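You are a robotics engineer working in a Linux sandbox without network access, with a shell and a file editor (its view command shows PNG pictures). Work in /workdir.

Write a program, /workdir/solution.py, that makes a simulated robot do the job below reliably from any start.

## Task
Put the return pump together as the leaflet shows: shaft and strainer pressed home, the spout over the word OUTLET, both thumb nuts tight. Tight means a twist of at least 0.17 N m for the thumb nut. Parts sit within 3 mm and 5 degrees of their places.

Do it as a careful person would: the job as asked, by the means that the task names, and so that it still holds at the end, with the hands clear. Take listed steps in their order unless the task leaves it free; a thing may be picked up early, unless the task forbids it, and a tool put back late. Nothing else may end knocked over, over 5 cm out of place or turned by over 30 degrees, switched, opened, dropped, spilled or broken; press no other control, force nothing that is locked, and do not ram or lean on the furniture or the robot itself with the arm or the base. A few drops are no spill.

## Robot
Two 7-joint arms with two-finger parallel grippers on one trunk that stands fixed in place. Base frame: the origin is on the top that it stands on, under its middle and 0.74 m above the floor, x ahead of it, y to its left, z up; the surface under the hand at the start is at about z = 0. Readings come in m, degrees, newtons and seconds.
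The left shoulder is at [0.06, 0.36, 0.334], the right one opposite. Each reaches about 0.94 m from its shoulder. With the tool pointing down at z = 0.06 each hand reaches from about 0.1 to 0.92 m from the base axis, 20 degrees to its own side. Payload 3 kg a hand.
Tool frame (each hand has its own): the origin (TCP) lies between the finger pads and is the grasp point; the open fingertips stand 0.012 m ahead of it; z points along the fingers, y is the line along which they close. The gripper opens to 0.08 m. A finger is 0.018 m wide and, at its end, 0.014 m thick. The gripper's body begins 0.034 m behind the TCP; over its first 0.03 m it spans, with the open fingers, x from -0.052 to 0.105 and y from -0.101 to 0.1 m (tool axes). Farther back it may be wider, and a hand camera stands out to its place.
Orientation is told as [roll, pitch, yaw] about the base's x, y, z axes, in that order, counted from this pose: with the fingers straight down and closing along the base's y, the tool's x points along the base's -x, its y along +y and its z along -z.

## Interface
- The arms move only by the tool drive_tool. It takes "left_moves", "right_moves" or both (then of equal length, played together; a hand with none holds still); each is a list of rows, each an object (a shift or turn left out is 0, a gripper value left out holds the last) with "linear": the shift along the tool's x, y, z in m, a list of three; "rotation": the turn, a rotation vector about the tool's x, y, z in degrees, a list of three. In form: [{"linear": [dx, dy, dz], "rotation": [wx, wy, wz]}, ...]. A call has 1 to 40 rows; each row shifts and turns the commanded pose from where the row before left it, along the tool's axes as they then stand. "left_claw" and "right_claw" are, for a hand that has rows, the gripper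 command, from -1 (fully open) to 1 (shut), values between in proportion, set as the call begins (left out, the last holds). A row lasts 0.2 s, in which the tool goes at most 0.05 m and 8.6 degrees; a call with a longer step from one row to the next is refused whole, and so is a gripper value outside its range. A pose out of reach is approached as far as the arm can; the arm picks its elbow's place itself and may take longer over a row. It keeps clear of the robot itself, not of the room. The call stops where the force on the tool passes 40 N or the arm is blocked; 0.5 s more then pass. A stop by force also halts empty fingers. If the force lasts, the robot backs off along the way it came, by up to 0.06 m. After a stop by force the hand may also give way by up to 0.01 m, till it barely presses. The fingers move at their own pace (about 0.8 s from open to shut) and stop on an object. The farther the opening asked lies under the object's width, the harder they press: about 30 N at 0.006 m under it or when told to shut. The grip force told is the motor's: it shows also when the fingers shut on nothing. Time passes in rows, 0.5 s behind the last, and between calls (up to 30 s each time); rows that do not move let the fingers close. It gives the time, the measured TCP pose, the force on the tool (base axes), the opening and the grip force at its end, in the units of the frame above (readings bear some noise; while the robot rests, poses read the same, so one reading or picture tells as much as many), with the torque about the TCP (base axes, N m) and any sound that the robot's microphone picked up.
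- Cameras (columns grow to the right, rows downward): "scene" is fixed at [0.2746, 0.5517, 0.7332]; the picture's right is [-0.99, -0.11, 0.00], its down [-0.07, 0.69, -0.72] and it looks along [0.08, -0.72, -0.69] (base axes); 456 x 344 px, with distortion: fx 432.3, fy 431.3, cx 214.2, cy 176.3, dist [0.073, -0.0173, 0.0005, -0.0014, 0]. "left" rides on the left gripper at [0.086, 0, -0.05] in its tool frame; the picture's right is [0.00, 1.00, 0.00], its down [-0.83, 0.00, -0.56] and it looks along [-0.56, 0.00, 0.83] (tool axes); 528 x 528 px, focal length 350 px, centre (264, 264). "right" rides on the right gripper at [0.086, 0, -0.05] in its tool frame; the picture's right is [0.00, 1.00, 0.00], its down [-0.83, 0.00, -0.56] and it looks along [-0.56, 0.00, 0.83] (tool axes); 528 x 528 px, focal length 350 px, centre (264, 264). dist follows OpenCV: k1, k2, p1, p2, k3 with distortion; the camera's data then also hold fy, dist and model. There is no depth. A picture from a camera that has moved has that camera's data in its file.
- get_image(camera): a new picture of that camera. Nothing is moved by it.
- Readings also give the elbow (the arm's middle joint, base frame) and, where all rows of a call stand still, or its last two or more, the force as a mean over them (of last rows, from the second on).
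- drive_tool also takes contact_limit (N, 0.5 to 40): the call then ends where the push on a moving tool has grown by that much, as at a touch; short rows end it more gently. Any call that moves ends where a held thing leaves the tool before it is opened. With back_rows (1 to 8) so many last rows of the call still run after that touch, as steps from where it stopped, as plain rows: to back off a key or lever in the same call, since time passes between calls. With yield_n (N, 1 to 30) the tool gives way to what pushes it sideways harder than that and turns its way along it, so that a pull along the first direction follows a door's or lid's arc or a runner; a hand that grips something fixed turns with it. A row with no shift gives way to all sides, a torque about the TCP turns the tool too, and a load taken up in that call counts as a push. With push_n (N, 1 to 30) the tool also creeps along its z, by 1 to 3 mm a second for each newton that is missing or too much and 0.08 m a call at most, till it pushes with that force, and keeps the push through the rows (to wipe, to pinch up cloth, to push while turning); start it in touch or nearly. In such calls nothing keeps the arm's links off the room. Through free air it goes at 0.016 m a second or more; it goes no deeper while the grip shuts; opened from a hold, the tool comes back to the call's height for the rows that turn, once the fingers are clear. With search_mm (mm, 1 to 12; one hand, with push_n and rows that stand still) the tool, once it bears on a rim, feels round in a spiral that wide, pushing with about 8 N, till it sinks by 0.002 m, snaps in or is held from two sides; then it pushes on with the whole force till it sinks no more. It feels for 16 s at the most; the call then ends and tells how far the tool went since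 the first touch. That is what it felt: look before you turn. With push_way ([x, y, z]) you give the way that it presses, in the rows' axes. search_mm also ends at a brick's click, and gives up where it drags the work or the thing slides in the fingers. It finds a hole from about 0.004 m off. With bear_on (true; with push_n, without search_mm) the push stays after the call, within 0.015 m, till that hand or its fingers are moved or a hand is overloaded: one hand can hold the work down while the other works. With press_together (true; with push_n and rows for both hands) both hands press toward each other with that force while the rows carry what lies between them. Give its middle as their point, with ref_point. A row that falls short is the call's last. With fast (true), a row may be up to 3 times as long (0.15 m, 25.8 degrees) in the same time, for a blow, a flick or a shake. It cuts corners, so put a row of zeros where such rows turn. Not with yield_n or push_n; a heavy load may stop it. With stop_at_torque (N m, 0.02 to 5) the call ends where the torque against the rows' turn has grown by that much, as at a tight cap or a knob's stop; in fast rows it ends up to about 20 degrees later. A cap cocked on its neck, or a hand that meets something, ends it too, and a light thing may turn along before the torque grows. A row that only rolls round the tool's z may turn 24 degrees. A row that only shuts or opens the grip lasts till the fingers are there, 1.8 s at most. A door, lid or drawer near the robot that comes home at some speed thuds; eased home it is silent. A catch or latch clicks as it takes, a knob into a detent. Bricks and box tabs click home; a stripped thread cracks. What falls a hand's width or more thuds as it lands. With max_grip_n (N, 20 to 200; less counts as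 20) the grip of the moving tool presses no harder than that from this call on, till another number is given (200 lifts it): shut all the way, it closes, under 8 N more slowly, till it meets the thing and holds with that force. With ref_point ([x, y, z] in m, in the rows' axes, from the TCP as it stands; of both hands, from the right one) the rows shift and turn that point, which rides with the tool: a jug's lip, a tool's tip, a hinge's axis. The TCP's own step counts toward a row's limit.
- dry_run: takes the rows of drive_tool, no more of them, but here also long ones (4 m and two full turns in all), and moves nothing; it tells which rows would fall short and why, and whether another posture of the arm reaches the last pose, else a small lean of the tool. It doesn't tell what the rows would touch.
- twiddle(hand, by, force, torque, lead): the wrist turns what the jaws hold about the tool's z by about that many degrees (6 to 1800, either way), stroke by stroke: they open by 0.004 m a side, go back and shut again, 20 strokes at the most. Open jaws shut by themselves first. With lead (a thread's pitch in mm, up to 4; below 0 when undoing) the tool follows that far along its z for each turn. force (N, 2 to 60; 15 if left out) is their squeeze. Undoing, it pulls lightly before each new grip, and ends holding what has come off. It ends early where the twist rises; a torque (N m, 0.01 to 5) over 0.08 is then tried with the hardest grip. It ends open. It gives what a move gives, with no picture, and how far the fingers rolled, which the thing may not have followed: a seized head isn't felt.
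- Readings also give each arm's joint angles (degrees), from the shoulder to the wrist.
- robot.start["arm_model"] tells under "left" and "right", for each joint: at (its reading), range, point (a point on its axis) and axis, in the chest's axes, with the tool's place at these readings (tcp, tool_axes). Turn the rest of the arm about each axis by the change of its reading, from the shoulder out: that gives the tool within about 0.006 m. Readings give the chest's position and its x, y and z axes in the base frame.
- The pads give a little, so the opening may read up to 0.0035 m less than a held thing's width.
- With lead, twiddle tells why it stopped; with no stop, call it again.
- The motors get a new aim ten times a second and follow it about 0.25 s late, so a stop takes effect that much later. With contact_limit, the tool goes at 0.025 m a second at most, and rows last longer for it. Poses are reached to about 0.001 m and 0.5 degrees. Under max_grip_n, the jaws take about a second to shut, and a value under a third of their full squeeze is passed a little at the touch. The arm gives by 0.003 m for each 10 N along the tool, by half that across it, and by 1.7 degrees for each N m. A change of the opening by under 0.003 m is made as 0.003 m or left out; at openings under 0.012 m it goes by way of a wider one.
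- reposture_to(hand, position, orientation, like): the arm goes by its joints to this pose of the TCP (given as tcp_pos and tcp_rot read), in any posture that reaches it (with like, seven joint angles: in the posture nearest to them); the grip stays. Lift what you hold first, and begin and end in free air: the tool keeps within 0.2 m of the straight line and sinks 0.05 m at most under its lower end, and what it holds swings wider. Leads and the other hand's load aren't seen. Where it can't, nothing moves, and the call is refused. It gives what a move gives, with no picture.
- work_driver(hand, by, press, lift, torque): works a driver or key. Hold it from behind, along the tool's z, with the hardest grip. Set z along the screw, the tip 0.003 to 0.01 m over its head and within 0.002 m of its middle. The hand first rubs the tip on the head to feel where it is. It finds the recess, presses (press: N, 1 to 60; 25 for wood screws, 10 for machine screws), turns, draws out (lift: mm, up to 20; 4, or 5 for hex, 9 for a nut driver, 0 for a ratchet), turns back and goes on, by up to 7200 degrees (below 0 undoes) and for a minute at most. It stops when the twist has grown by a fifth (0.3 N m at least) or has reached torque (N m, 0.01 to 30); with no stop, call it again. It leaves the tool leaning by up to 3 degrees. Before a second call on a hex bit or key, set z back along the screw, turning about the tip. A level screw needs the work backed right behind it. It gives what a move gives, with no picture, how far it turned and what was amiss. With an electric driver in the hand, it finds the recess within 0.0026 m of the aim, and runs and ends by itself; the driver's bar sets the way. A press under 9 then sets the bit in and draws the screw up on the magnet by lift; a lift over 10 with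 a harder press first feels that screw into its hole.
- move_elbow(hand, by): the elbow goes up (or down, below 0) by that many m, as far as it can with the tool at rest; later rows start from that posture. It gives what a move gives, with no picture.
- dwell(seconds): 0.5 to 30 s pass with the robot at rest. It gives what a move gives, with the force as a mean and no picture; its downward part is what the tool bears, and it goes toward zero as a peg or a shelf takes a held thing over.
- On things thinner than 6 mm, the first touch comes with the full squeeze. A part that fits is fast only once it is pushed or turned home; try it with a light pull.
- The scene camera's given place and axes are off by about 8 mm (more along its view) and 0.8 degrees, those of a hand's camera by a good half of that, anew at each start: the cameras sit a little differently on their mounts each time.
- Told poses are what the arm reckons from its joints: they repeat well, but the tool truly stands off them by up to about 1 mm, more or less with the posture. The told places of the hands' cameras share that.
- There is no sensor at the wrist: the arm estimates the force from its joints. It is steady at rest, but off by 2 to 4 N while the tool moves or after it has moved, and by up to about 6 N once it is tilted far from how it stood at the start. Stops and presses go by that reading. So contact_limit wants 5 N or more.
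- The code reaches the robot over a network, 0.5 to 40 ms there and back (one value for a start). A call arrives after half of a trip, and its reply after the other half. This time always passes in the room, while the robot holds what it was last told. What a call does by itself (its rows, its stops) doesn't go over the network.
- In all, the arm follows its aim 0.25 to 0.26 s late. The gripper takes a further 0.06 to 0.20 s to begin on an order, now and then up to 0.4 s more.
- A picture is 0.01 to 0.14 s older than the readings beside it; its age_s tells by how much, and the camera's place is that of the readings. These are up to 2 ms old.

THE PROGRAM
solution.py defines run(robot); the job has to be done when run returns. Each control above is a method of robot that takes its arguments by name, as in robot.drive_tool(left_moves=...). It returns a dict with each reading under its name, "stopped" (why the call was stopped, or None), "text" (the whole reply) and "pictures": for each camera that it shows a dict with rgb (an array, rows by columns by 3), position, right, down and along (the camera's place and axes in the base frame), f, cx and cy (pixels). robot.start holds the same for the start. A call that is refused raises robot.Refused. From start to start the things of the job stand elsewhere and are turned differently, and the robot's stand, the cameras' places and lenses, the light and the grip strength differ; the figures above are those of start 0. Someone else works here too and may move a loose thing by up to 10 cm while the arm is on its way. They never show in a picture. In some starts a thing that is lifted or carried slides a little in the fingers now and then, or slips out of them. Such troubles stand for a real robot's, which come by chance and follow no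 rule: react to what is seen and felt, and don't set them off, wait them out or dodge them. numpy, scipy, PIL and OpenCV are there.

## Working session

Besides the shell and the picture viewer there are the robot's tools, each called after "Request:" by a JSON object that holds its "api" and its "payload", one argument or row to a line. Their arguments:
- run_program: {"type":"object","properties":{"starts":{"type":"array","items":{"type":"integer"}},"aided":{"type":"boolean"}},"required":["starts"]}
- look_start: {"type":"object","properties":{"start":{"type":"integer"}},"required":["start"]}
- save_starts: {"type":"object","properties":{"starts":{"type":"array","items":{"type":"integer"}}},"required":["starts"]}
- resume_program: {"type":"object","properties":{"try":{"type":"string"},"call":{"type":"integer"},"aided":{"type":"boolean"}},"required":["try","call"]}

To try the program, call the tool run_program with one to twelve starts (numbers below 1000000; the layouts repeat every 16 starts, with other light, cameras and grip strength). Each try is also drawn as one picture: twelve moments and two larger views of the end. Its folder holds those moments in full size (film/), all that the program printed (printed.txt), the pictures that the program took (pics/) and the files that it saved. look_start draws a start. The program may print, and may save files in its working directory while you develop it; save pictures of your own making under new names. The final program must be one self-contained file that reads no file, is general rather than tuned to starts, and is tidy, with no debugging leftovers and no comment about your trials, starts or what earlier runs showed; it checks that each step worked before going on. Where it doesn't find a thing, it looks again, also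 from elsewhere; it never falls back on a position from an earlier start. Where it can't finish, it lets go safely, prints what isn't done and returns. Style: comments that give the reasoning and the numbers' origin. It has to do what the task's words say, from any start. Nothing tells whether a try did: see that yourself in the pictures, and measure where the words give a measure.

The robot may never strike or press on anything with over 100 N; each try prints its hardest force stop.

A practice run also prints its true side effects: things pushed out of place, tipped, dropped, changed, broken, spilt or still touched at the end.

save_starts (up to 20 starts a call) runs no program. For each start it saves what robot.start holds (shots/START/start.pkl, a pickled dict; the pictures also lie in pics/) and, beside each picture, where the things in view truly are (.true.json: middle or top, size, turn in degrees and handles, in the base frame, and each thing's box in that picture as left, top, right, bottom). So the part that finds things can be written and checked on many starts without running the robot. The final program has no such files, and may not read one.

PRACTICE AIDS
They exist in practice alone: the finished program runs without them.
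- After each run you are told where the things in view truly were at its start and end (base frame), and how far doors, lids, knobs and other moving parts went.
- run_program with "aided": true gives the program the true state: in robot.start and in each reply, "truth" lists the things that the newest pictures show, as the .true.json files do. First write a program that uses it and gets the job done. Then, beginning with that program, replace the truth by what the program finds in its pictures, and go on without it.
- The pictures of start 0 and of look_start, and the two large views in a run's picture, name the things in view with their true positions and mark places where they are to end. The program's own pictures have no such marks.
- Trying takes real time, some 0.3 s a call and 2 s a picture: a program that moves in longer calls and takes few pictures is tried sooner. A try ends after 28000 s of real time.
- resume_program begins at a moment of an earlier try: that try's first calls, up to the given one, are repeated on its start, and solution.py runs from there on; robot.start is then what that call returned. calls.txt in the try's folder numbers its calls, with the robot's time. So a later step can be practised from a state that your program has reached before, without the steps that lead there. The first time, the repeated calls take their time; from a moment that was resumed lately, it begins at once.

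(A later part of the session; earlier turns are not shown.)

```bash
cd /workdir; ls runs/081_start339; ls runs/081_start339/pics | head -100; sed -n 280,340p runs/081_start339/calls.txt | cut -c1-200; cat dev/t55.py; cat dev/t51.py; cat dev/t79.py
```

```text
calls.txt
film.png
printed.txt
solution.py
280 461.4 s get_image
281 467.3 s reposture_to
282 469.4 s reposture_to
283 471.4 s reposture_to
284 473.4 s reposture_to
285 475.2 s reposture_to
286 477.8 s reposture_to
287 479.6 s reposture_to
288 482.4 s reposture_to
289 483.1 s drive_tool
290 483.1 s get_image
291 484.5 s drive_tool
292 484.5 s dry_run
293 485.8 s drive_tool
294 485.8 s get_image
295 490.4 s drive_tool
296 492.2 s drive_tool
297 492.9 s drive_tool
298 494.0 s drive_tool
299 495.2 s drive_tool
300 495.2 s dry_run
301 496.7 s drive_tool
302 498.1 s reposture_to
303 499.7 s reposture_to
304 500.5 s dry_run
305 502.6 s drive_tool
306 502.7 s dry_run
307 504.8 s drive_tool
308 505.8 s reposture_to
309 505.8 s dry_run
310 507.9 s drive_tool
311 509.1 s reposture_to
312 509.1 s dry_run
313 509.8 s drive_tool
314 511.5 s drive_tool
315 511.6 s get_image
316 512.9 s drive_tool
317 515.2 s drive_tool
318 515.9 s drive_tool
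319 517.6 s drive_tool
320 518.4 s drive_tool
321 519.3 s drive_tool
322 519.3 s dry_run
323 521.0 s drive_tool
324 521.0 s get_image
325 523.3 s reposture_to
326 524.6 s drive_tool
327 524.6 s get_image
328 527.6 s reposture_to
329 528.9 s reposture_to
330 529.7 s drive_tool
331 529.7 s get_image
332 531.1 s drive_tool
333 531.2 s dry_run
334 532.3 s drive_tool
335 532.3 s get_image
336 537.2 s drive_tool
337 538.9 s drive_tool
338 540.0 s drive_tool
339 540.0 s dry_run
340 541.7 s drive_tool
from t51 import *
run=sys.argv[1]; P=pics(run); calls=[l.split() for l in open(run+'/calls.txt') if 'get_image' in l]
a,b=int(sys.argv[2]),int(sys.argv[3]); ims=[]
for k,((n,h,p),c) in enumerate(zip(P,calls)):
    if a<=k<b:
        print(k,n,h,'call',c[0],'t',c[1],np.round(p['position'],3),np.round(p['along'],2))
        im=cv2.resize(p['rgb'],(300,300),interpolation=cv2.INTER_AREA); cv2.putText(im,f'{k} c{c[0]}',(5,20),0,0.6,(255,255,0),2); ims.append(im)
mont(ims,5,'../pics/m.png')
from t21 import *
import os
def pics(run,count=None):
    out=[]
    for f in sorted(glob.glob(run+'/pics/*.json'),key=lambda f:int(os.path.basename(f).split('_')[0])):
        n,h=os.path.basename(f)[:-5].split('_')
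        if int(n)==0 or h=='scene': continue
        p=json.load(open(f)); p['rgb']=cv2.imread(f[:-5]+'.png')[...,::-1].copy(); out.append((int(n),h,p))
    return out[:count]
def vw(m,h,p):
    u,_,v=np.linalg.svd(np.c_[p['right'],p['down'],p['along']]); T=pose(p['position'],u@v)@inverse(CAMERA_ON_TOOL)
    v=View(p,m.mounts[h],T,0.08,[]); v.raw=p['rgb']; return v
if __name__=='__main__':
    m=Fitter(R()); P=pics('../runs/061_start109',10); V=[vw(m,h,p) for n,h,p in P]
    small=[v.coarse(4) for v in V]
    guesses = [pose((0.56, 0, 0), turn(EZ, yaw)) for yaw in range(-135, -44, 5)]
    w=best_match(LEAFLET, guesses, small, [v.free() for v in small], (0.18, 0.42), 0.012)
    print(w[:2,3],heading(w[:3,0]))
    w2,s=fit(LEAFLET,w,small,[0.02, 0.02, 0, 0, 0, 5], reaches=(4, 3, 2)); print(w2[:2,3],heading(w2[:3,0]),s)
    T=pose((0.594,0.268,0),turn(EZ,-97)); print('true',[ (round(match(LEAFLET,x,small,[v.free() for v in small],np.zeros((1,3)))[0][0],2),round(match(LEAFLET,x,small,[v.free() for v in small],np.zeros((1,3)))[1][0],2)) for x in (T,w,w2)])
    ims=[]
    for v in V:
        im=v.raw.copy()
        for W,c in ((T,(0,255,0)),(w2,(255,0,0))):
            for p in v.outline(LEAFLET,W,6)[1]: cv2.circle(im,tuple(np.clip(p,-9999,9999).astype(int).tolist()),2,c,-1)
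        ims.append(im)
    mont(ims,5,'../pics/m.png',0.55)
# first survey: scores of leaflet and body
from t51 import *
def first(run):
    m=Fitter(R()); P=pics(run,10); V=[vw(m,h,p) for n,h,p in P]; return m,V
if __name__=='__main__':
  for run in sys.argv[1:]:
    m,V=first(run); views=[v.coarse(4) for v in V]
    guesses = [pose((0.56, 0, 0), turn(EZ, yaw)) for yaw in range(-135, -44, 5)]
    rivals = best_matches(LEAFLET, guesses, views, [view.free() for view in views], (0.18, 0.42), 0.012, count=5)
    F=[rated_fit(LEAFLET, g, views, [0.02, 0.02, 0, 0, 0, 5]) for g in rivals]
    w,s=plainest(F); m.leaflet=w
    found = search(m.body, [view.coarse(3) for view in V], *BENCH, m.blockers(m.body))
    print(run[-12:],'leaf',w[:2,3].round(3),round(heading(w[:3,0])),[round(float(f[1]),2) for f in F],'body',[(f[0][:2,3].round(3).tolist(),round(heading(f[0][:3,0])),round(float(f[1]),2)) for f in found[:3]],flush=True)ls: cannot access 'runs/081_start339/pics': No such file or directory
```

```bash
cd /workdir; cat src/e_view.py; cat src/d_shapes.py
```

```text
# ------------------------------------------------------------------ pictures
# Where a hand's camera is meant to sit; its axes are the picture's right, down and the line of sight.
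CAMERA_ON_TOOL = pose((0.086, 0, -0.05), turn(EY, -34.3) @ turn(EZ, 90))


def viewpoint(target, distance, azimuth, elevation):
    """The tool pose whose camera looks at a target, towards that azimuth and that far below level."""
    along, right = turn(EZ, azimuth) @ turn(EY, elevation) @ EX, turn(EZ, azimuth) @ EY
    eye = pose(np.asarray(target) - distance * along, np.c_[right, np.cross(along, right), along])
    return eye @ inverse(CAMERA_ON_TOOL)


class Mount:
    """How far a hand's camera truly sits off its told place; all its pictures share this."""

    def __init__(self):
        self.forget()

    def forget(self):
        self.error, self.known = np.eye(4), False


class View:
    """A hand camera's picture, with what is known to be in the way."""

    def __init__(self, picture, mount, tool, opening, limbs):
        left, _, right = np.linalg.svd(np.c_[picture["right"], picture["down"], picture["along"]])
        self.told, self.mount, self.tool = pose(picture["position"], left @ right), mount, tool
        self.focal, self.centre = picture["f"], np.array([picture["cx"], picture["cy"]]) - 0.5
        self.rgb = cv2.GaussianBlur(np.asarray(picture["rgb"], np.float32), (0, 0), 0.6)
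        self.log = np.log(self.rgb + 6)  # the offset keeps the grain of dark areas from counting
        self.size = self.rgb.shape[0]
        self.fingers = [apply(tool, points) for points in np.split(finger_skin(opening), 2)]
        self.limbs, self.slopes = limbs, None

    def coarse(self, factor):
        """The same picture with larger pixels, in which a rough guess of a big thing already matches."""
        small = copy.copy(self)
        small.size = self.size // factor
        whole = self.rgb[:small.size * factor, :small.size * factor]
        small.rgb = cv2.resize(whole, (small.size, small.size), interpolation=cv2.INTER_AREA)
        small.log, small.slopes = np.log(small.rgb + 6), None
        small.focal, small.centre = self.focal / factor, (self.centre + 0.5) / factor - 0.5
        return small

    @property
    def eye(self):
        return self.told @ self.mount.error

    def project(self, points):
        local = apply(inverse(self.eye), points)
        return local[..., :2] / np.maximum(local[..., 2:], 0.01) * self.focal + self.centre

    def pixel_size(self, point):
        """What a pixel covers at a point; for one far outside the picture, about what it would cover inside."""
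        local = apply(inverse(self.eye), point)
        return max(local[2], length(local) / 2, 0.01) / self.focal

    def onto_level(self, pixels, z):
        """Where the rays through some pixels meet a level plane."""
        flat = (np.asarray(pixels, float) - self.centre) / self.focal
        rays = np.concatenate([flat, np.ones_like(flat[..., :1])], -1) @ self.eye[:3, :3].T
        return self.eye[:3, 3] + rays * (z - self.eye[2, 3]) / np.minimum(rays[..., 2:], -0.05)

    def sample(self, image, pixels):
        """Values of an image between its pixels."""
        flat = np.asarray(pixels, np.float32).reshape(-1, 1, 2)
        values = [cv2.remap(image, flat[k:k + 30000], None, cv2.INTER_LINEAR, borderMode=cv2.BORDER_REPLICATE)
                  for k in range(0, len(flat), 30000)]
        return np.concatenate(values or [[]]).reshape(pixels.shape[:-1] + image.shape[2:])

    def free(self, blockers=(), within=np.inf):
        """1 where no finger hides the picture, nor an arm or other blocker nearer than a distance."""
        mask = np.zeros((self.size, self.size), np.float32)
        mask[2:-2, 2:-2] = 1
        for points in self.fingers + [p for p in self.limbs + list(blockers)
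                                      if length(p - self.eye[:3, 3]).min() < within]:
            ahead = points[apply(inverse(self.eye), points)[:, 2] > 0.02]
            if len(ahead) > 2:
                cv2.fillConvexPoly(mask, cv2.convexHull(self.project(ahead).round().astype(np.int32)), 0)
        return cv2.erode(mask, np.ones((3, 3)), iterations=int(self.focal * (0.007 if self.mount.known else 0.014)))

    def outline(self, shape, where, spacing):
        """A shape's edges here: points in space, pixels, outward normals in the picture, and tones."""
        spacing = spacing * self.pixel_size(apply(where, shape.middle))
        shape = shape.on_its_side if abs(where[2, 2]) < 0.5 else shape
        points, outward, tones = shape.outline(apply(inverse(where), self.eye[:3, 3]), spacing)
        points, outward = apply(where, points), outward @ where[:3, :3].T
        pixels = self.project(points)
        along = self.project(points + MM * np.cross(outward, unit(points - self.eye[:3, 3]))) - pixels
        normals = unit(along[:, ::-1] * (1, -1))
        normals *= np.sign((normals * (self.project(points + MM * outward) - pixels)).sum(1))[:, None]
        return points, pixels, normals, tones

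    def contrast(self, pixels, normals, tones, inside=1.3, outside=2.0):
        """From -1 to 1: how plainly each material ends at these pixels."""
        step = self.sample(self.log, pixels - inside * normals) - self.sample(self.log, pixels + outside * normals)
        return np.clip((step * TONES[tones]).sum(-1), -1, 1)

    def edge_directions(self, pixels):
        """Edges of any colours as vectors of length up to 1, at twice their angle, so up and down count the same."""
        if self.slopes is None:
            dx, dy = cv2.Sobel(self.log, -1, 1, 0) / 8, cv2.Sobel(self.log, -1, 0, 1) / 8
            self.slopes = np.dstack([(dx * dx - dy * dy).sum(2), (2 * dx * dy).sum(2)])
            self.slopes /= (dx * dx + dy * dy).sum(2, keepdims=True) + 0.03 ** 2  # the grain stays under 0.03
        return self.sample(self.slopes, pixels)

    def edge_agreement(self, pixels, normals):
        """From -1 to 1: how plainly an edge runs along at these pixels; clutter averages 0."""
        x, y = normals.T
        return (self.edge_directions(pixels) * np.c_[x * x - y * y, 2 * x * y]).sum(-1)

    def edges_near(self, pixels, normals, tones, reach):
        """The offset along each normal to the likeliest edge, and how much to trust it."""
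        offsets = np.arange(-reach - 2, reach + 2.1, 0.5)
        line = pixels[:, None] + offsets[:, None] * normals[:, None]
        along = normals[:, None, ::-1] * (1, -1)
        colour = sum(self.sample(self.rgb, line + k * along) for k in (-1.2, 0, 1.2)) / 3
        slope = length(colour[:, 2:] - colour[:, :-2])
        before, peak, after = slope[:, 2:-4], slope[:, 3:-3], slope[:, 4:-2]
        step = np.log((colour[:, :-8] + 6) / (colour[:, 8:] + 6))
        agrees = np.clip((step * TONES[tones][:, None]).sum(-1), 0, 1)
        # White parts have shaded sides that may be darker than the background; marks go either way.
        agrees = np.maximum(agrees, np.where(tones == WHITE, 0.25, 0)[:, None])
        agrees[tones == NO_TONE] = 0.7
        trust = ((peak >= before) & (peak > after)) * agrees * peak ** 2 / (peak ** 2 + 9 ** 2)
        offsets = offsets[4:-4]
        rows, best = np.arange(len(pixels)), (trust * np.exp(-0.7 * (offsets / reach) ** 2)).argmax(1)
        before, peak, after = before[rows, best], peak[rows, best], after[rows, best]
        fraction = np.clip((after - before) / np.maximum(2 * (2 * peak - before - after), 1e-6), -0.5, 0.5)
        return offsets[best] + 0.5 * fraction, trust[rows, best]


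def fit(shape, where, views, spread, blockers=(), reaches=(6, 4, 3, 2, 2), axes=np.eye(3), mount=None, masks=None):
    """Move a shape until its outline lies on the edges in some pictures.

    spread: how far it may be off, as three shifts (m) and three turns (degrees) along the given axes.
    mount: a camera mount whose error is found along with it.
    Returns the pose and the share of its visible outline that has an edge under it.
    """
    # The mounts are told to be off by about 5 mm and half a degree.
    spread = np.r_[spread, np.array([0.005] * 3 + [0.5] * 3) * (mount is not None)]
    spread = np.maximum(spread, 1e-7) * np.tile([1, 1, 1] + [np.pi / 180] * 3, 2)
    middle = apply(where, shape.middle)
    masks = masks or [view.free(blockers, length(middle - view.eye[:3, 3])) for view in views]
    moved, support = np.zeros(12), 0.0
    for reach in reaches:
        slopes, offsets, trusts = [], [], []
        middle = apply(where, shape.middle)
        for view, mask in zip(views, masks):
            points, pixels, normals, tones = view.outline(shape, where, 3.0)
            seen = view.sample(mask, pixels) > 0.99
            if seen.sum() < 12:
                continue
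            points, pixels, normals, tones = points[seen], pixels[seen], normals[seen], tones[seen]
            offset, trust = view.edges_near(pixels, normals, tones, reach)
            # How far each edge moves in the picture as the shape, or the camera, shifts and turns.
            local = apply(inverse(view.eye), points)
            pull = np.c_[normals, -(normals * local[:, :2]).sum(1) / local[:, 2]] * view.focal / local[:, 2:]
            world = pull @ view.eye[:3, :3].T
            camera = -np.c_[pull, np.cross(local, pull)] * (view.mount is mount)
            slopes.append(np.c_[world @ axes, np.cross(points - middle, world) @ axes, camera])
            offsets.append(offset)
            trusts.append(trust)
        if not slopes:
            return where, 0.0
        slopes, offsets, trusts = np.vstack(slopes) * spread, np.concatenate(offsets), np.concatenate(trusts)
        step = np.zeros(12)
        for tolerance in np.geomspace(reach, max(0.6, reach / 4), 6):
            # Neighbouring edge points share their errors, so each counts as good to 2 px only.
            weights = trusts / (1 + ((offsets - slopes @ step) / tolerance) ** 2) ** 2 / 2 ** 2
            step = np.linalg.solve((slopes.T * weights) @ slopes + np.eye(12), slopes.T @ (weights * offsets) - moved)
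        support = np.mean((trusts > 0.12) & (np.abs(offsets - slopes @ step) < 1.2))
        moved += step
        step = step * spread
        about = pose(middle + axes @ step[:3], from_rotvec(np.degrees(axes @ step[3:6])))
        where = about @ pose(-middle) @ where
        if mount is not None:
            mount.error = mount.error @ pose(step[6:9], from_rotvec(np.degrees(step[9:])))
    return where, support


def match(shape, where, views, masks, shifts):
    """How well a shape's outline is borne out at each of some shifts, and how much of it is in view."""
    total, count = np.zeros(len(shifts)), np.zeros(len(shifts))
    for view, mask in zip(views, masks):
        if not view.sample(mask, view.project(apply(where, shape.corners[::3]) + shifts[::7, None])).any():
            continue
        points, _, normals, tones = view.outline(shape, where, 4.0)
        used = (tones != NO_TONE) | (not shape.by_tone)
        if used.any():
            pixels, normals = view.project(points[used] + shifts[:, None]), normals[used]
            seen = view.sample(mask, pixels)
            if shape.by_tone:
                plain = view.contrast(pixels, normals, tones[used])
            else:
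                plain = view.edge_agreement(pixels, normals)
            total += (seen * plain).mean(1)
            count += seen.mean(1)
    return total / np.maximum(count, 0.8), count


def grid(low, high, step):
    """Level points between two corners, as rows by columns by 3."""
    x, y = np.meshgrid(*[np.arange(a, b + step / 2, step) for a, b in zip(low, high)], indexing="ij")
    return np.dstack([x, y, 0 * x])


def best_matches(shape, guesses, views, masks, reach, step, count=1):
    """The best of some poses, each tried at all level shifts up to a reach; no two within three steps."""
    reach, found = np.broadcast_to(reach, 2), []
    shifts = grid(-reach, reach, step).reshape(-1, 3)
    batches = np.array_split(shifts, len(shifts) // 500 + 1)  # all at once would take too much memory
    scores = np.array([np.hstack([match(shape, where, views, masks, batch)[0] for batch in batches])
                       for where in guesses])
    for _ in range(count):
        guess, shift = np.unravel_index(scores.argmax(), scores.shape)
        found.append(shifted(guesses[guess], shifts[shift]))
        scores[:, length(shifts - shifts[shift]) < 3.1 * step] = -np.inf
    return found


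def patches(view, pixels, seen, tone, thickness):
    """How much a grid of pixels looks like patches of a tone, so many cells thick."""
    if tone == NO_TONE:
        # Where edges of different directions meet, something lies; straight edges and grain cancel.
        edges = view.edge_directions(pixels) * seen[..., None]
        edges *= length(edges)[..., None]
        return cv2.blur(length(edges), (thickness // 2,) * 2) - length(cv2.blur(edges, (thickness // 2,) * 2))
    # Colours count relative to the bench, which fills most of any picture; white and black have no hue.
    colour = view.sample(view.log, pixels)
    colour = cv2.blur(colour - np.median(colour[seen > 0], 0), (max(1, thickness // 4),) * 2)
    shade = colour @ TONES[tone] - 4 * np.ptp(colour, axis=2) * (tone in (WHITE, BLACK)) - (tone == ORANGE)
    # What is much thicker than the patch is background.
    shade = cv2.morphologyEx(np.maximum(shade, 0), cv2.MORPH_TOPHAT, np.ones((2 * thickness + 3,) * 2))
    return np.minimum(shade, 1.5)


def spots(views, masks, low, high, tone, height, thickness, extent):
    """Places, best first, where all pictures show a patch of this tone and size at this height."""
    cell = 1.5 * MM if tone == NO_TONE else 3 * MM
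    points = grid(low, high, cell) + EZ * height
    total, count = np.zeros((2,) + points.shape[:2], np.float32)
    for view, mask in zip(views, masks):
        pixels = view.project(points)
        seen = view.sample(mask, pixels)
        if (seen > 0).sum() >= 100:
            total, count = total + seen * patches(view, pixels, seen, tone, int(thickness / cell)), count + seen
    size = 2 * int(extent / 2 / cell) + 1
    disc = cv2.getStructuringElement(cv2.MORPH_ELLIPSE, (size, size)).astype(np.float32)
    score = cv2.GaussianBlur(cv2.filter2D(total / (count + 1), -1, disc / disc.sum()), (0, 0), size / 8)
    peaks = (score >= cv2.dilate(score, disc.astype(np.uint8))) & (score > max(0.15 * score.max(), 0.01))
    return points[peaks][np.argsort(-score[peaks])][:, :2]


# ------------------------------------------------------------------ shapes, for finding things by their outlines
# A tone weighs log red, green and blue so that a material stands out from what is around it.
# Only differences across an edge are used, so the light and a camera's colour cast drop out.
WHITE, BLACK, BLUE, ORANGE, WOOD, PAPER = range(6)
TONES = np.array([[1.2, 1.2, 1.2], [-0.7, -0.7, -0.7], [-1.6, 0, 1.6], [2.2, -2.2, 0], [3.5, 0, -3.5],
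                  [4.5, 1, -3.5]], np.float32)
NO_TONE = -1
SHADED = -2  # an upright white face, which may look just like the bench


def circle(radius, z, spacing):
    """Points and tangents of a circle about the z axis."""
    count = max(16, int(2 * np.pi * radius / spacing))
    axes = turn(EZ, np.arange(count) * 360 / count)
    return axes[:, :, 0] * radius + EZ * z, axes[:, :, 1]


def segment(a, b, spacing):
    """Points and tangents of a straight edge, short of its corners."""
    count = max(2, int(length(b - a) / spacing))
    return np.linspace(a, b, count + 2)[1:-1], np.tile(unit(b - a), (count, 1))


def slab(eye, rays, low, high):
    """Where rays enter and leave the space between two parallel planes."""
    rays = np.where(np.abs(rays) < 1e-12, 1e-12, rays)
    a, b = (low - eye) / rays, (high - eye) / rays
    return np.minimum(a, b), np.maximum(a, b)


class Cylinder:
    """A cylinder about the z axis of its frame; sizes in mm."""

    def __init__(self, tone, diameter, bottom, top, at=(0, 0, 0), axes=np.eye(3)):
        self.tone, self.frame = tone, pose(np.array(at) * MM, axes)
        self.radius, self.bottom, self.top = diameter * MM / 2, bottom * MM, top * MM
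        self.corners = np.vstack([circle(self.radius, z, 1)[0] for z in (self.bottom, self.top)])

    def edges(self, eye, spacing):
        lines = [circle(self.radius, z, spacing) for z in (self.bottom, self.top)]
        if length(eye[:2]) > self.radius:
            for side in (1, -1):
                grazed = heading(eye) + side * np.degrees(np.arccos(self.radius / length(eye[:2])))
                foot = turn(EZ, grazed) @ EX * self.radius
                lines.append(segment(foot + EZ * self.bottom, foot + EZ * self.top, spacing))
        return lines

    def hit(self, eye, rays):
        a, b = (rays[:, :2] ** 2).sum(1) + 1e-18, rays[:, :2] @ eye[:2]
        square = b * b - a * (eye[:2] @ eye[:2] - self.radius ** 2)
        root = np.sqrt(np.maximum(square, 0))
        enter, leave = slab(eye[2], rays[:, 2], self.bottom, self.top)
        enter, leave = np.maximum(enter, (-b - root) / a), np.minimum(leave, (-b + root) / a)
        return np.where((square > 0) & (enter < leave), enter, np.inf)


class Block:
    """A box; sizes in mm."""

    def __init__(self, tone, size, bottom, top, at=(0, 0, 0), axes=np.eye(3)):
        self.tone, self.frame = tone, pose(np.array(at) * MM, axes)
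        self.low = np.array([-size[0] / 2, -size[1] / 2, bottom]) * MM
        self.high = np.array([size[0] / 2, size[1] / 2, top]) * MM
        self.corners = np.array(list(itertools.product(*zip(self.low, self.high))))

    def edges(self, eye, spacing):
        return [segment(a, b, spacing) for a, b in itertools.combinations(self.corners, 2) if (a != b).sum() == 1]

    def hit(self, eye, rays):
        enter, leave = slab(eye, rays, self.low, self.high)
        return np.where(enter.max(1) < leave.min(1), enter.max(1), np.inf)


class Torus:
    """A ring of round section about the z axis; sizes in mm."""

    def __init__(self, tone, diameter, thickness, z=0):
        self.tone, self.frame = tone, pose((0, 0, z * MM))
        self.radius, self.tube = diameter * MM / 2, thickness * MM / 2
        self.corners = np.vstack([circle(self.radius + self.tube, z, 1)[0] for z in (-self.tube, self.tube)])

    def edges(self, eye, spacing):
        core, tangents = circle(self.radius, 0, spacing)
        sideways = unit(np.cross(tangents, core - eye)) * self.tube
        return [(core + sideways, tangents), (core - sideways, tangents)]

    def hit(self, eye, rays):
        core = circle(self.radius, 0, self.tube / 2)[0] - eye
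        along = rays @ core.T
        return np.where((core ** 2).sum(1) - along ** 2 < self.tube ** 2, along, np.inf).min(1)


class Shape:
    """Solids, and marks: the rims of holes and steps, which show within one material."""

    def __init__(self, *solids, marks=(), screens=(), ends=()):
        self.solids, self.marks, self.screens = list(solids), list(marks), list(screens)
        self.on_its_side = Shape(*solids, *ends) if ends else self
        self.by_tone = True
        self.corners = np.vstack([apply(solid.frame, solid.corners) for solid in solids])
        self.middle = (self.corners.min(0) + self.corners.max(0)) / 2

    def among(self, screen, where, by_tone=True):
        """The same shape, partly hidden by another one that has this pose in its frame.

        Seen from the side, against anything at all, its tones tell nothing and only its edges count.
        """
        shape = Shape(*self.solids, marks=self.marks, screens=joined((screen, where)).solids)
        shape.by_tone = by_tone
        return shape

    def by_edges(self):
        """The same shape, to be known by its edges alone."""
        shape = Shape(*self.solids, marks=self.marks, ends=self.on_its_side.solids[len(self.solids):])
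        shape.by_tone = shape.on_its_side.by_tone = False
        return shape

    def first_hit(self, eye, points):
        """Distance and tone of what the eye sees towards each point."""
        rays, solids = unit(points - eye), self.solids + self.screens
        hits = np.array([solid.hit(apply(inverse(solid.frame), eye), rays @ solid.frame[:3, :3]) for solid in solids])
        tones = np.array([solid.tone for solid in solids])[hits.argmin(0)]
        return hits.min(0), np.where(np.isfinite(hits.min(0)), tones, NO_TONE)

    def outline(self, eye, spacing):
        """Visible edge points, the direction out of the material at each, and that material's tone."""
        points, tangents, tones = [], [], []
        for solid in self.solids:
            for line, along in solid.edges(apply(inverse(solid.frame), eye), spacing):
                points.append(apply(solid.frame, line))
                tangents.append(along @ solid.frame[:3, :3].T)
                tones.append(np.full(len(line), solid.tone))
        for diameter, centre in self.marks:
            line, along = circle(diameter * MM / 2, 0, spacing)
            points.append(line + np.array(centre) * MM)
            tangents.append(along)
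            tones.append(np.full(len(line), NO_TONE))
        points, tones = np.vstack(points), np.concatenate(tones)
        outward = unit(np.cross(np.vstack(tangents), points - eye))
        # Look just past each edge on both sides: it shows where its own material ends there.
        distance = length(points - eye)
        far_a, tone_a = self.first_hit(eye, points + 0.15 * MM * outward)
        far_b, tone_b = self.first_hit(eye, points - 0.15 * MM * outward)
        in_front = np.maximum(far_a, far_b) > distance - 1.0 * MM
        shows = (tones == NO_TONE) | ((tone_a != tone_b) & ((tone_a == tones) | (tone_b == tones)))
        outward = np.where((tone_a == tones)[:, None], -outward, outward)
        keep = in_front & shows
        return points[keep], outward[keep], np.where(self.by_tone & (tones >= 0), tones, NO_TONE)[keep]


def joined(*placed):
    """One shape out of (shape, pose) pairs; marks need the poses to be upright."""
    solids, marks = [], []
    for shape, where in placed:
        for solid in shape.solids:
            solids.append(copy.copy(solid))
            solids[-1].frame = where @ solid.frame
        marks += [(diameter, apply(where, np.array(centre) * MM) / MM) for diameter, centre in shape.marks]
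    return Shape(*solids, marks=marks)
```

```bash
cd /workdir; cat src/i_carry.py; cat src/g_plan.py
```

```text
# ------------------------------------------------------------------ taking, carrying and putting down
TOUCH = 7.0  # N; the force reading itself wanders by up to 4 N while the tool moves
FIRM = 32.0  # N; push fits take up to 25 N, and the robot stops at 40 N


class Carrier(Watcher):
    def __init__(self, robot):
        super().__init__(robot)
        self.carried = None  # the plan of the part that is in a hand

    def holds(self, hand):
        """Whether anything is between the shut fingers: empty ones read 0, a pinched ring 2 mm or more."""
        if self.now[hand + "_grasp_force"] < 10:
            self.fingers(hand, 0)  # a stop by force halts the fingers where they are
        return self.gap(hand) > MM

    def check_hold(self, plan):
        """The pads give by up to 3.5 mm. A part that is only to be laid elsewhere may be held in any way."""
        if not self.holds(plan.hand):
            raise Trouble("it has left the fingers")
        gap = self.gap(plan.hand)
        if not plan.is_relay and not min(0.7 * plan.width, plan.width - 4 * MM) < gap < plan.width + 4 * MM:
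            plan.is_relay = True
            raise Trouble("it sits askew in the fingers")

    def reach(self, part):
        """Bring a hand to just before a grip, and give its plan; None if things are not where they were thought."""
        plan = self.choose(part, part.seats(self.body.where))
        if plan is None:
            self.note(part, None)
            raise Trouble("no grip on it is in reach")
        hand = plan.hand
        self.go(hand, self.way_to_grip(part.where @ plan.held))
        self.fingers(hand, OPEN)
        view = self.picture(hand)
        if not self.still_there(part, view) or self.neighbours_moved(part, view):
            return None
        way = self.way_to_grip(part.where @ plan.held)
        self.fingers(hand, plan.opening)
        if not self.in_reach(hand, *way):
            self.setbacks.append((hand, way[-1]))
            return None
        self.glide(hand, *way[:2])
        if self.still_there(part, self.picture(hand)):
            return plan
        self.withdraw(hand)
        return None

    def tallest_loose(self, but):
        """The top of the tallest other loose thing; one that has not been found may stand upright."""
        loose = [self.holder] + [part for part in self.parts if part is not but and not part.placed]
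        return max((thing.shape.corners if thing.where is None else thing.corners)[:, 2].max() for thing in loose)

    def take(self, part, plan):
        hand, tool = plan.hand, part.where @ plan.held
        self.line(hand, self.way_to_grip(tool)[1], shifted(tool, EZ * plan.sink), step=3 * MM, contact_limit=TOUCH + 3)
        if plan.sink and self.aim[hand] is not None:
            self.line(hand, shifted(tool, -EZ * plan.sink), step=MM, contact_limit=TOUCH)
            self.line(hand, self.tool(hand))
        arrived = apart(self.tool(hand), tool)[0] < 3 * MM + plan.sink / 3
        if arrived:
            self.fingers(hand, 0)
        narrowest = 0.3 * part.width if plan.is_relay else min(0.7 * part.width, part.width - 3.5 * MM)
        if not arrived or not narrowest < self.gap(hand) < min(plan.width + 4 * MM, plan.opening - 3 * MM):
            self.setbacks.append((hand, tool))
            self.fingers(hand, plan.opening)
            raise Trouble("the fingers did not get hold of it")
        # First straight up, out of the shaft's socket. What holds against this is not a loose part.
        lift = shifted(tool, EZ * (0.025 if part is self.shaft else 0.01))
        if self.line(hand, lift, step=4 * MM, contact_limit=FIRM)["stopped"]:
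            self.fingers(hand, plan.opening)
            self.note(part, None)
            raise Trouble("it did not come up with the fingers")
        self.carried, self.load[hand] = plan, apply(inverse(plan.held), part.shape.corners[::3])
        # It may slide down by 12 mm in the fingers, and reposture_to may sink by 50 mm on its way.
        self.carry_floor = max(self.tallest_loose(part) + 0.012, 0.05)
        self.note(part, None)
        self.withdraw(hand)

    def rise_needed(self, hand, tool):
        """From a pose up to the floor of free travel; beside something tall even a laden hand goes up all the way."""
        points = apply(tool, np.vstack([finger_skin(OPEN), HAND_SKIN, self.load[hand]]))
        for rise in np.arange(self.floor(hand), TRAVEL_FLOOR, 0.015) - points[:, 2].min():
            if min(piece.distance(points + EZ * rise).min() for piece in self.pieces() + TRUNK + FEET) > 0.035:
                return rise
        return TRAVEL_FLOOR - points[:, 2].min()

    def withdraw(self, hand, skip=(), rise=0.0):
        """Into free air: straight up if there is room for that, else back along the fingers first."""
        start, ways = self.commanded(hand), []
        for corner in (start, start @ pose((0, 0, -STAND_OFF))):
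            up = max(self.rise_needed(hand, corner), start[2, 3] + rise - corner[2, 3], 0)
            ways.append([corner, shifted(corner, EZ * up)])
        rooms = [min(self.hand_room(between(a, b, share), self.gap(hand), skip)
                     for a, b in ((start, way[0]), way) for share in (0.4, 0.7, 1)) for way in ways]
        if rooms[0] < 2 * MM and rooms[1] > rooms[0] + MM:
            ways = ways[1:]
        if apart(start, ways[0][-1])[0] > MM:
            shorter = [[way[0], between(*way, 0.6)] for way in ways]
            way = next((way for way in ways + shorter if self.in_reach(hand, *way)), ways[0])
            self.glide(hand, *way, step=0.012)

    def carry(self, part, plan):
        """To free air above the plan's target."""
        way = self.way_to_target(part, plan, plan.target)
        self.go(plan.hand, way)
        if not self.in_reach(plan.hand, *way):
            self.setbacks.append((plan.hand, way[-1]))
            raise Trouble("the arm cannot bring it down there")
        self.glide(plan.hand, way[0])
        self.check_hold(plan)

    def let_go(self, part, plan):
        """Take the load off the arm first, or it would spring on as the fingers open."""
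        hand = plan.hand
        self.line(hand, self.tool(hand), step=MM)
        self.fingers(hand, max(self.gap(hand) + 0.011, 0.0125) if part is not self.ring else 0.0125)
        self.carried, self.load[hand] = None, NO_LOAD
        self.note(part, self.tool(hand) @ inverse(plan.held))
        self.withdraw(hand, [part.name], rise=STAND_OFF)

    def set_down(self, part, plan):
        self.carry(part, plan)
        tool = plan.target @ plan.held
        # It may have slid or swung down in the fingers, so the last 40 mm are felt for.
        self.glide(plan.hand, shifted(tool, EZ * 0.04), step=0.012)
        self.line(plan.hand, shifted(tool, -EZ * MM), step=1.5 * MM, contact_limit=TOUCH)
        self.let_go(part, plan)
        self.accept(part, plan.target, [])
        self.still_there(part, self.picture(plan.hand))

    def replan(self, part, targets, worst):
        """Find the part in the hand the best of some targets; False if none costs less than the worst."""
        self.costs, self.carried.cost, self.carried.joints = {}, 0.0, self.joints(self.carried.hand)
        best = self.plan_target(part, self.carried, targets, Plan(worst))
        self.carried = best if best.hand else self.carried
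        return best.hand is not None

    def put_aside(self, part):
        """Lay the part in the hand on a free place."""
        places = self.free_places(part, self.tool(self.carried.hand)[:3, 3], 4)
        self.carried.is_relay = True
        # If it has slid up between the fingers, they meet the bench first and it is let go from just above.
        for level, (lean, _) in itertools.product((0, 12), part.rests):
            rests = [rest for place in places for yaw in range(0, 360, 30)
                     for rest in part.spun(part.resting(place, yaw, lean, level))]
            if self.replan(part, rests, HOPELESS):
                return self.set_down(part, self.carried)
        raise Trouble("there is no place to put it down")

    def lower_anywhere(self, part):
        """The last resort for a part that cannot be carried off: straight down until it rests on something."""
        hand = self.carried.hand
        self.line(hand, shifted(self.tool(hand), -EZ * self.tool(hand)[2, 3]), step=3 * MM, contact_limit=TOUCH)
        self.let_go(part, self.carried)

    def recover(self, part):
        """After trouble both hands go up into free air; a part that is still held gets a new target."""
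        plan = self.carried
        if plan and not self.holds(plan.hand):
            part.last_seen = self.tool(plan.hand)[:3, 3]
            self.carried, self.load[plan.hand] = None, NO_LOAD
        for hand in HANDS:
            self.withdraw(hand, [part.name])
        if self.carried:
            plan.troubles += 1
            seats = part.seats(self.body.where)
            if plan.is_relay or plan.troubles > 2 or not self.replan(part, seats, HOPELESS):
                self.put_aside(part)


# ------------------------------------------------------------------ choosing a hand and a grip
STAND_OFF = 0.06  # from this far before a grip, the hand's camera has the part in the middle of its picture
TIPS = np.array([[0.009, 0, 0.012], [-0.009, 0, 0.012]])  # the corners of the fingertips
# Costs of a plan: up to EASY no joint, obstacle or lean is near its limit; beyond HOPELESS it is not tried.
EASY, HOPELESS = 6.0, 16.0
SWEEP = 100.0  # degrees, of all joints together, that a plain carry across the bench takes
# A way to take a part: the pose of the point between the pads, the part's width there, how far below that
# point the fingertips may reach, an extra cost, and how far behind that point the TCP stays.
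Grip = collections.namedtuple("Grip", "pinch width depth cost back", defaults=[0.0])
# Rough grips: the tool's spin, its lean (beyond 50 degrees the gripper's back meets the bench) and its roll, the place
# along the part from -1 to 1, how far the part is beside the fingers' middle, and whether only their tips take it.
ROUGH_WAYS = list(itertools.product(range(0, 360, 15), (-50, -25, 0, 25, 50), [0], (0, -0.7, 0.7), (0, -0.01, 0.01),
                                    (0, 1)))
ROUGH_RANGE = (0, -55, -15, -0.92, -0.027, 0), (360, 55, 15, 0.92, 0.027, 1)


def grip(height, tilt=0.0, spin=0.0):
    """A tool pose in a part's frame: the TCP on its axis, the fingers leaning about their closing line."""
    return pose(EZ * height, turn(EZ, spin) @ POINTING_DOWN @ turn(EY, tilt))


def centring_grips(part, where):
    """The grips that centre a part at rest between the pads; leaning ones reach no deeper than a straight one."""
    lying = abs(where[2, 2]) < 0.9
    tools = [where @ grip(part.grip_at, tilt, spin) for tilt in range(-180, 180, 15)
             for spin in range(0, 360, 180 if lying else 30)]
    return [Grip(tool, part.width, np.inf if lying else 0.012, 0) for tool in tools
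            if angle_between(tool[:3, 2], -EZ) < (62 if lying else 47)]


def pinches(ring, where):
    """Squeezed from outside the ring gives way, so it is pinched by its wall, 5 mm from the fingertips."""
    walls = [where @ grip(ring.grip_at, 0, spin) @ pose(EY * side * RING.solids[0].radius)
             for spin in range(0, 360, 15) for side in (1, -1)]
    return [Grip(wall @ pose(axes=turn(EY, tilt)), ring.width, 0.008, 0, back=0.007)
            for wall in walls for tilt in range(-45, 46, 15)]


def rough_grips(part, where, ways):
    """Grips to get a part that is not upright out of a corner; it may twist, or be raked in, as they close."""
    if where[2, 2] > 0.9 or part.shape in (RING, COVER):
        return []
    skin, found = apply(where, part.skin), []
    for spin, tilt, roll, along, aside, shallow in ways:
        axes = level_axes(where) @ turn(EZ, spin) @ POINTING_DOWN @ turn(EY, tilt) @ turn(EX, roll)
        lengthwise = abs(axes[:, 1] @ where[:3, 2]) > 0.6
        if lengthwise and (abs(along) > 0.5 or part.shape is STRAINER):
            continue  # a finger would go into the strainer's open end, and carry it off
        point = apply(where, part.shape.middle * (1 + along))
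        local = (skin - point) @ axes
        between_pads = local[np.abs(local[:, 0]) < 0.011, 1]
        width = np.ptp(between_pads) + 2 * abs(aside)
        centre = point + axes[:, 1] * ((between_pads.min() + between_pads.max()) / 2 + aside)
        cost = 1 + 3 * abs(np.sin(np.radians(2 * spin))) + abs(along) + min(200 * abs(aside), 2.5) + round(shallow)
        if width < OPEN - 0.012:
            found.append(Grip(pose(centre, axes), width, 5 * MM if round(shallow) else np.inf, cost))
    return found


def lean_cost(tool, lying):
    """A part that lies has to be turned upright, so leaning by 45 degrees at both ends is normal for it."""
    return (angle_between(tool[:3, 2], -EZ) / (60 if lying else 45)) ** 2


def lifted(tool, part, held, level):
    """The tool pose raised until the part in it, and the fingers, are at least at this level."""
    lowest = min(apply(tool @ inverse(held), part.shape.corners)[:, 2].min(), tool[2, 3] - 0.02)
    return shifted(tool, EZ * max(0.0, level - lowest))


class Plan:
    """One hand takes a part where it has a certain width, and brings it to a target pose."""

    def __init__(self, cost, hand=None, held=None, width=0.0):
        self.cost, self.hand, self.width = cost, hand, width
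        self.target, self.is_relay, self.troubles, self.sink = None, False, 0, 0.0
        self.held = held  # the tool's pose in the part's frame
        self.joints = None  # the posture in which the part sets out
        # Wide enough for some millimetres of error; inside the ring there is less room.
        self.opening = min(OPEN, width + (0.012 if width < 0.005 else 0.018))

    def by(self, hand):
        plan = copy.copy(self)
        plan.hand = hand
        return plan


class Planner(Mover):
    def __init__(self, robot):
        super().__init__(robot)
        self.costs = {}  # of the ways weighed for the present choice

    def misses(self, hand, tool):
        """How much speaks against a pose of this hand: it has not worked out before, or much the same one has not."""
        gaps = [apart(failed, tool) for who, failed in self.setbacks if who == hand]
        return (sum(distance < 4 * MM and angle < 6 for distance, angle in gaps)
                + min(2, sum(distance < 0.03 and angle < 25 for distance, angle in gaps)))

    def options(self, part, where, grips=None):
        """Plans that begin with these grips, each raised until the fingers clear the bench, boards and rails."""
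        grips = (pinches if part.shape is RING else centring_grips)(part, where) if grips is None else grips
        corners, plans = apply(where, part.shape.corners), []
        supports = [piece for piece in self.pieces([part.name])
                    if piece.top < max(corners[:, 2].min(), 0) + 0.012 and piece.distance(corners).min() < 0.04]
        for pinch, width, depth, cost, back in grips:
            tool, plan = pinch @ pose((0, 0, -back)), Plan(cost, width=width)
            tips = apply(tool, TIPS)[:, 2].min()
            fingers = apply(tool, np.vstack([finger_skin(plan.opening), finger_skin(width)]))
            raised = max(0, pinch[2, 3] - depth - tips, 0.5 * MM - fingers[:, 2].min())
            for piece in supports:
                over = piece.distance(fingers * (1, 1, 0) + EZ * (piece.top - MM)) < 0.5 * MM
                raised = max(raised, piece.top + 0.5 * MM - fingers[over, 2].min(initial=1))
            plan.held = inverse(where) @ shifted(tool, EZ * raised)
            bite = pinch[2, 3] - tips - raised - abs(tool[2, 1]) * part.width / 2  # of the higher finger
            if bite > MM and part.hull.distance(apply(plan.held, HAND_SKIN)).min() > 4 * MM:
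                # With little of the pads below the part's middle, the fingers are to feel for what is under it.
                plan.sink = 3 * MM if bite < 4 * MM else 0.0
                plan.cost += lean_cost(tool, abs(where[2, 2]) < 0.9) * (1 + shortfall(bite, 6 * MM) * 4)
                plan.cost += 3 * shortfall(bite, 6 * MM)
                plans += [plan.by(hand) for hand in HANDS]
        return plans

    def way_to_grip(self, tool):
        """Free air, stand-off and grip."""
        stand_off = tool @ pose((0, 0, -STAND_OFF))
        return [shifted(stand_off, EZ * max(0.03, TRAVEL_FLOOR + 0.05 - stand_off[2, 3])), stand_off, tool]

    def way_to_target(self, part, plan, target):
        """Free air and target."""
        tool = target @ plan.held
        beneath = [piece.top + 0.028 for piece in self.pieces([part.name])
                   if piece.distance(target[:3, 3] * (1, 1, 0) + EZ * (piece.top - MM)) < 0.05]
        return [lifted(tool, part, plan.held, max([self.floor(plan.hand)] + beneath)), tool]

    def way_cost(self, hand, part, way, opening):
        """The cost of a way, and the posture at its beginning."""
        key = hand, len(way), opening, (way[-1].round(3) + 0.0).tobytes()
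        if key not in self.costs:
            tools = [way[-2]] + [shifted(way[-1], EZ * rise) for rise in (2 * MM, 0.04)]
            room = min(self.hand_room(tool, opening, [part.name]) for tool in tools)
            cost, joints = self.best_posture(hand, way, start=READY) if room > 1.5 * MM else (np.inf, None)
            self.costs[key] = cost + 2 * shortfall(room, 0.012) + 2 * self.misses(hand, way[-1]), joints
        return self.costs[key]

    def plan_target(self, part, taken, targets, best):
        """A better plan than the best so far, with this grip and one of some target poses, or else that one."""
        for target in targets:
            tool = target @ taken.held
            cost = taken.cost + lean_cost(tool, abs(taken.held[2, 2]) < 0.8)
            if cost + 0.4 < best.cost and angle_between(tool[:3, 2], -EZ) < 65:
                more, joints = self.way_cost(taken.hand, part, self.way_to_target(part, taken, target),
                                             taken.width + 0.008)
                # Where the posture has to change much on the way, the part is swung high and wide.
                cost += more + (0 if joints is None else np.clip(length(joints - taken.joints) / SWEEP - 1, 0, 2))
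                if cost < best.cost:
                    best = copy.copy(taken)
                    best.cost, best.target = cost, target
        return best

    def plan(self, part, where, options, targets, worst):
        """The cheapest of some grips with one of some target poses, if one costs less than the worst."""
        best = Plan(worst)
        for taken in sorted(map(copy.copy, options), key=lambda plan: plan.cost):
            downward = any(angle_between((target @ taken.held)[:3, 2], -EZ) < 65 for target in targets)
            if downward and taken.cost + 1.0 < best.cost:
                cost, taken.joints = self.way_cost(taken.hand, part, self.way_to_grip(where @ taken.held),
                                                   taken.opening)
                taken.cost += cost
                best = self.plan_target(part, taken, targets, best)
        return best if best.hand else None

    def free_places(self, part, near, count):
        """Places on the bench, well inside its edges and reach, with room all round; the nearest first."""
        points = grid((0.2, -0.33), (0.44, 0.33), 0.03).reshape(-1, 3) + EZ * 0.009
        room = np.min([piece.distance(points) for piece in self.pieces([part.name]) + TRUNK], 0)
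        cost = length(points - near) + 3 * np.clip(0.11 - room, 0, None)
        places = []
        for point in points[room > 0.05][cost[room > 0.05].argsort()]:
            if all(length(point[:2] - place) > 0.1 for place in places):
                places.append(point[:2])
        return places[:count]

    def relay(self, part, options, seats, best, bearable):
        """A plan to lay a part where it can be taken at a bearable cost, if that beats the best plan, or else that."""
        # Setting a part down needs no precision, so an awkward grip counts for less there.
        worst = best.cost - 2.5 if best else HOPELESS
        # What lies is laid down again, and the rest as it was at first.
        upright = part.where[2, 2]
        lean = next((lean for lean, _ in part.rests if lean % 180 and abs(upright) < 0.9), part.rests[0][0])
        for count, place in enumerate(self.free_places(part, part.middle, 7)):
            for yaw in range(0, 360 if lean or not part.is_round else 1, 45):
                rest = part.resting(place, yaw, lean)
                onward = self.plan(part, rest, self.options(part, rest), seats, min(worst, bearable))
                # A hand cannot lean enough to lay down what stands on its head, but it can tip it past its balance.
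                laid = part.resting(place, yaw, 125) if upright < -0.9 else rest
                targets = part.spun(laid) if abs(upright) > 0.9 else [laid]
                relay = onward and self.plan(part, part.where, options, targets,
                                             min(HOPELESS, (worst - onward.cost) * 3))
                if relay:
                    best, worst, relay.is_relay = relay, onward.cost + relay.cost / 3, True
            if worst < EASY - 1 or (best and count >= 2):  # farther places are only for want of any other
                break
        return best

    def choose(self, part, seats):
        """Straight to its seat if that goes well; else first aside, and in a tight corner with any grip that fits."""
        self.costs, options = {}, self.options(part, part.where)
        best = self.plan(part, part.where, options, seats, HOPELESS)
        if best and best.cost < EASY:
            return best
        for ways, bearable in ((ROUGH_WAYS, EASY), (self.random.uniform(*ROUGH_RANGE, (6000, 6)), 2 * EASY)):
            options += self.options(part, part.where, rough_grips(part, part.where, ways))
            best = self.relay(part, options, seats, best, bearable)
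            if best:
                break
        return best
```

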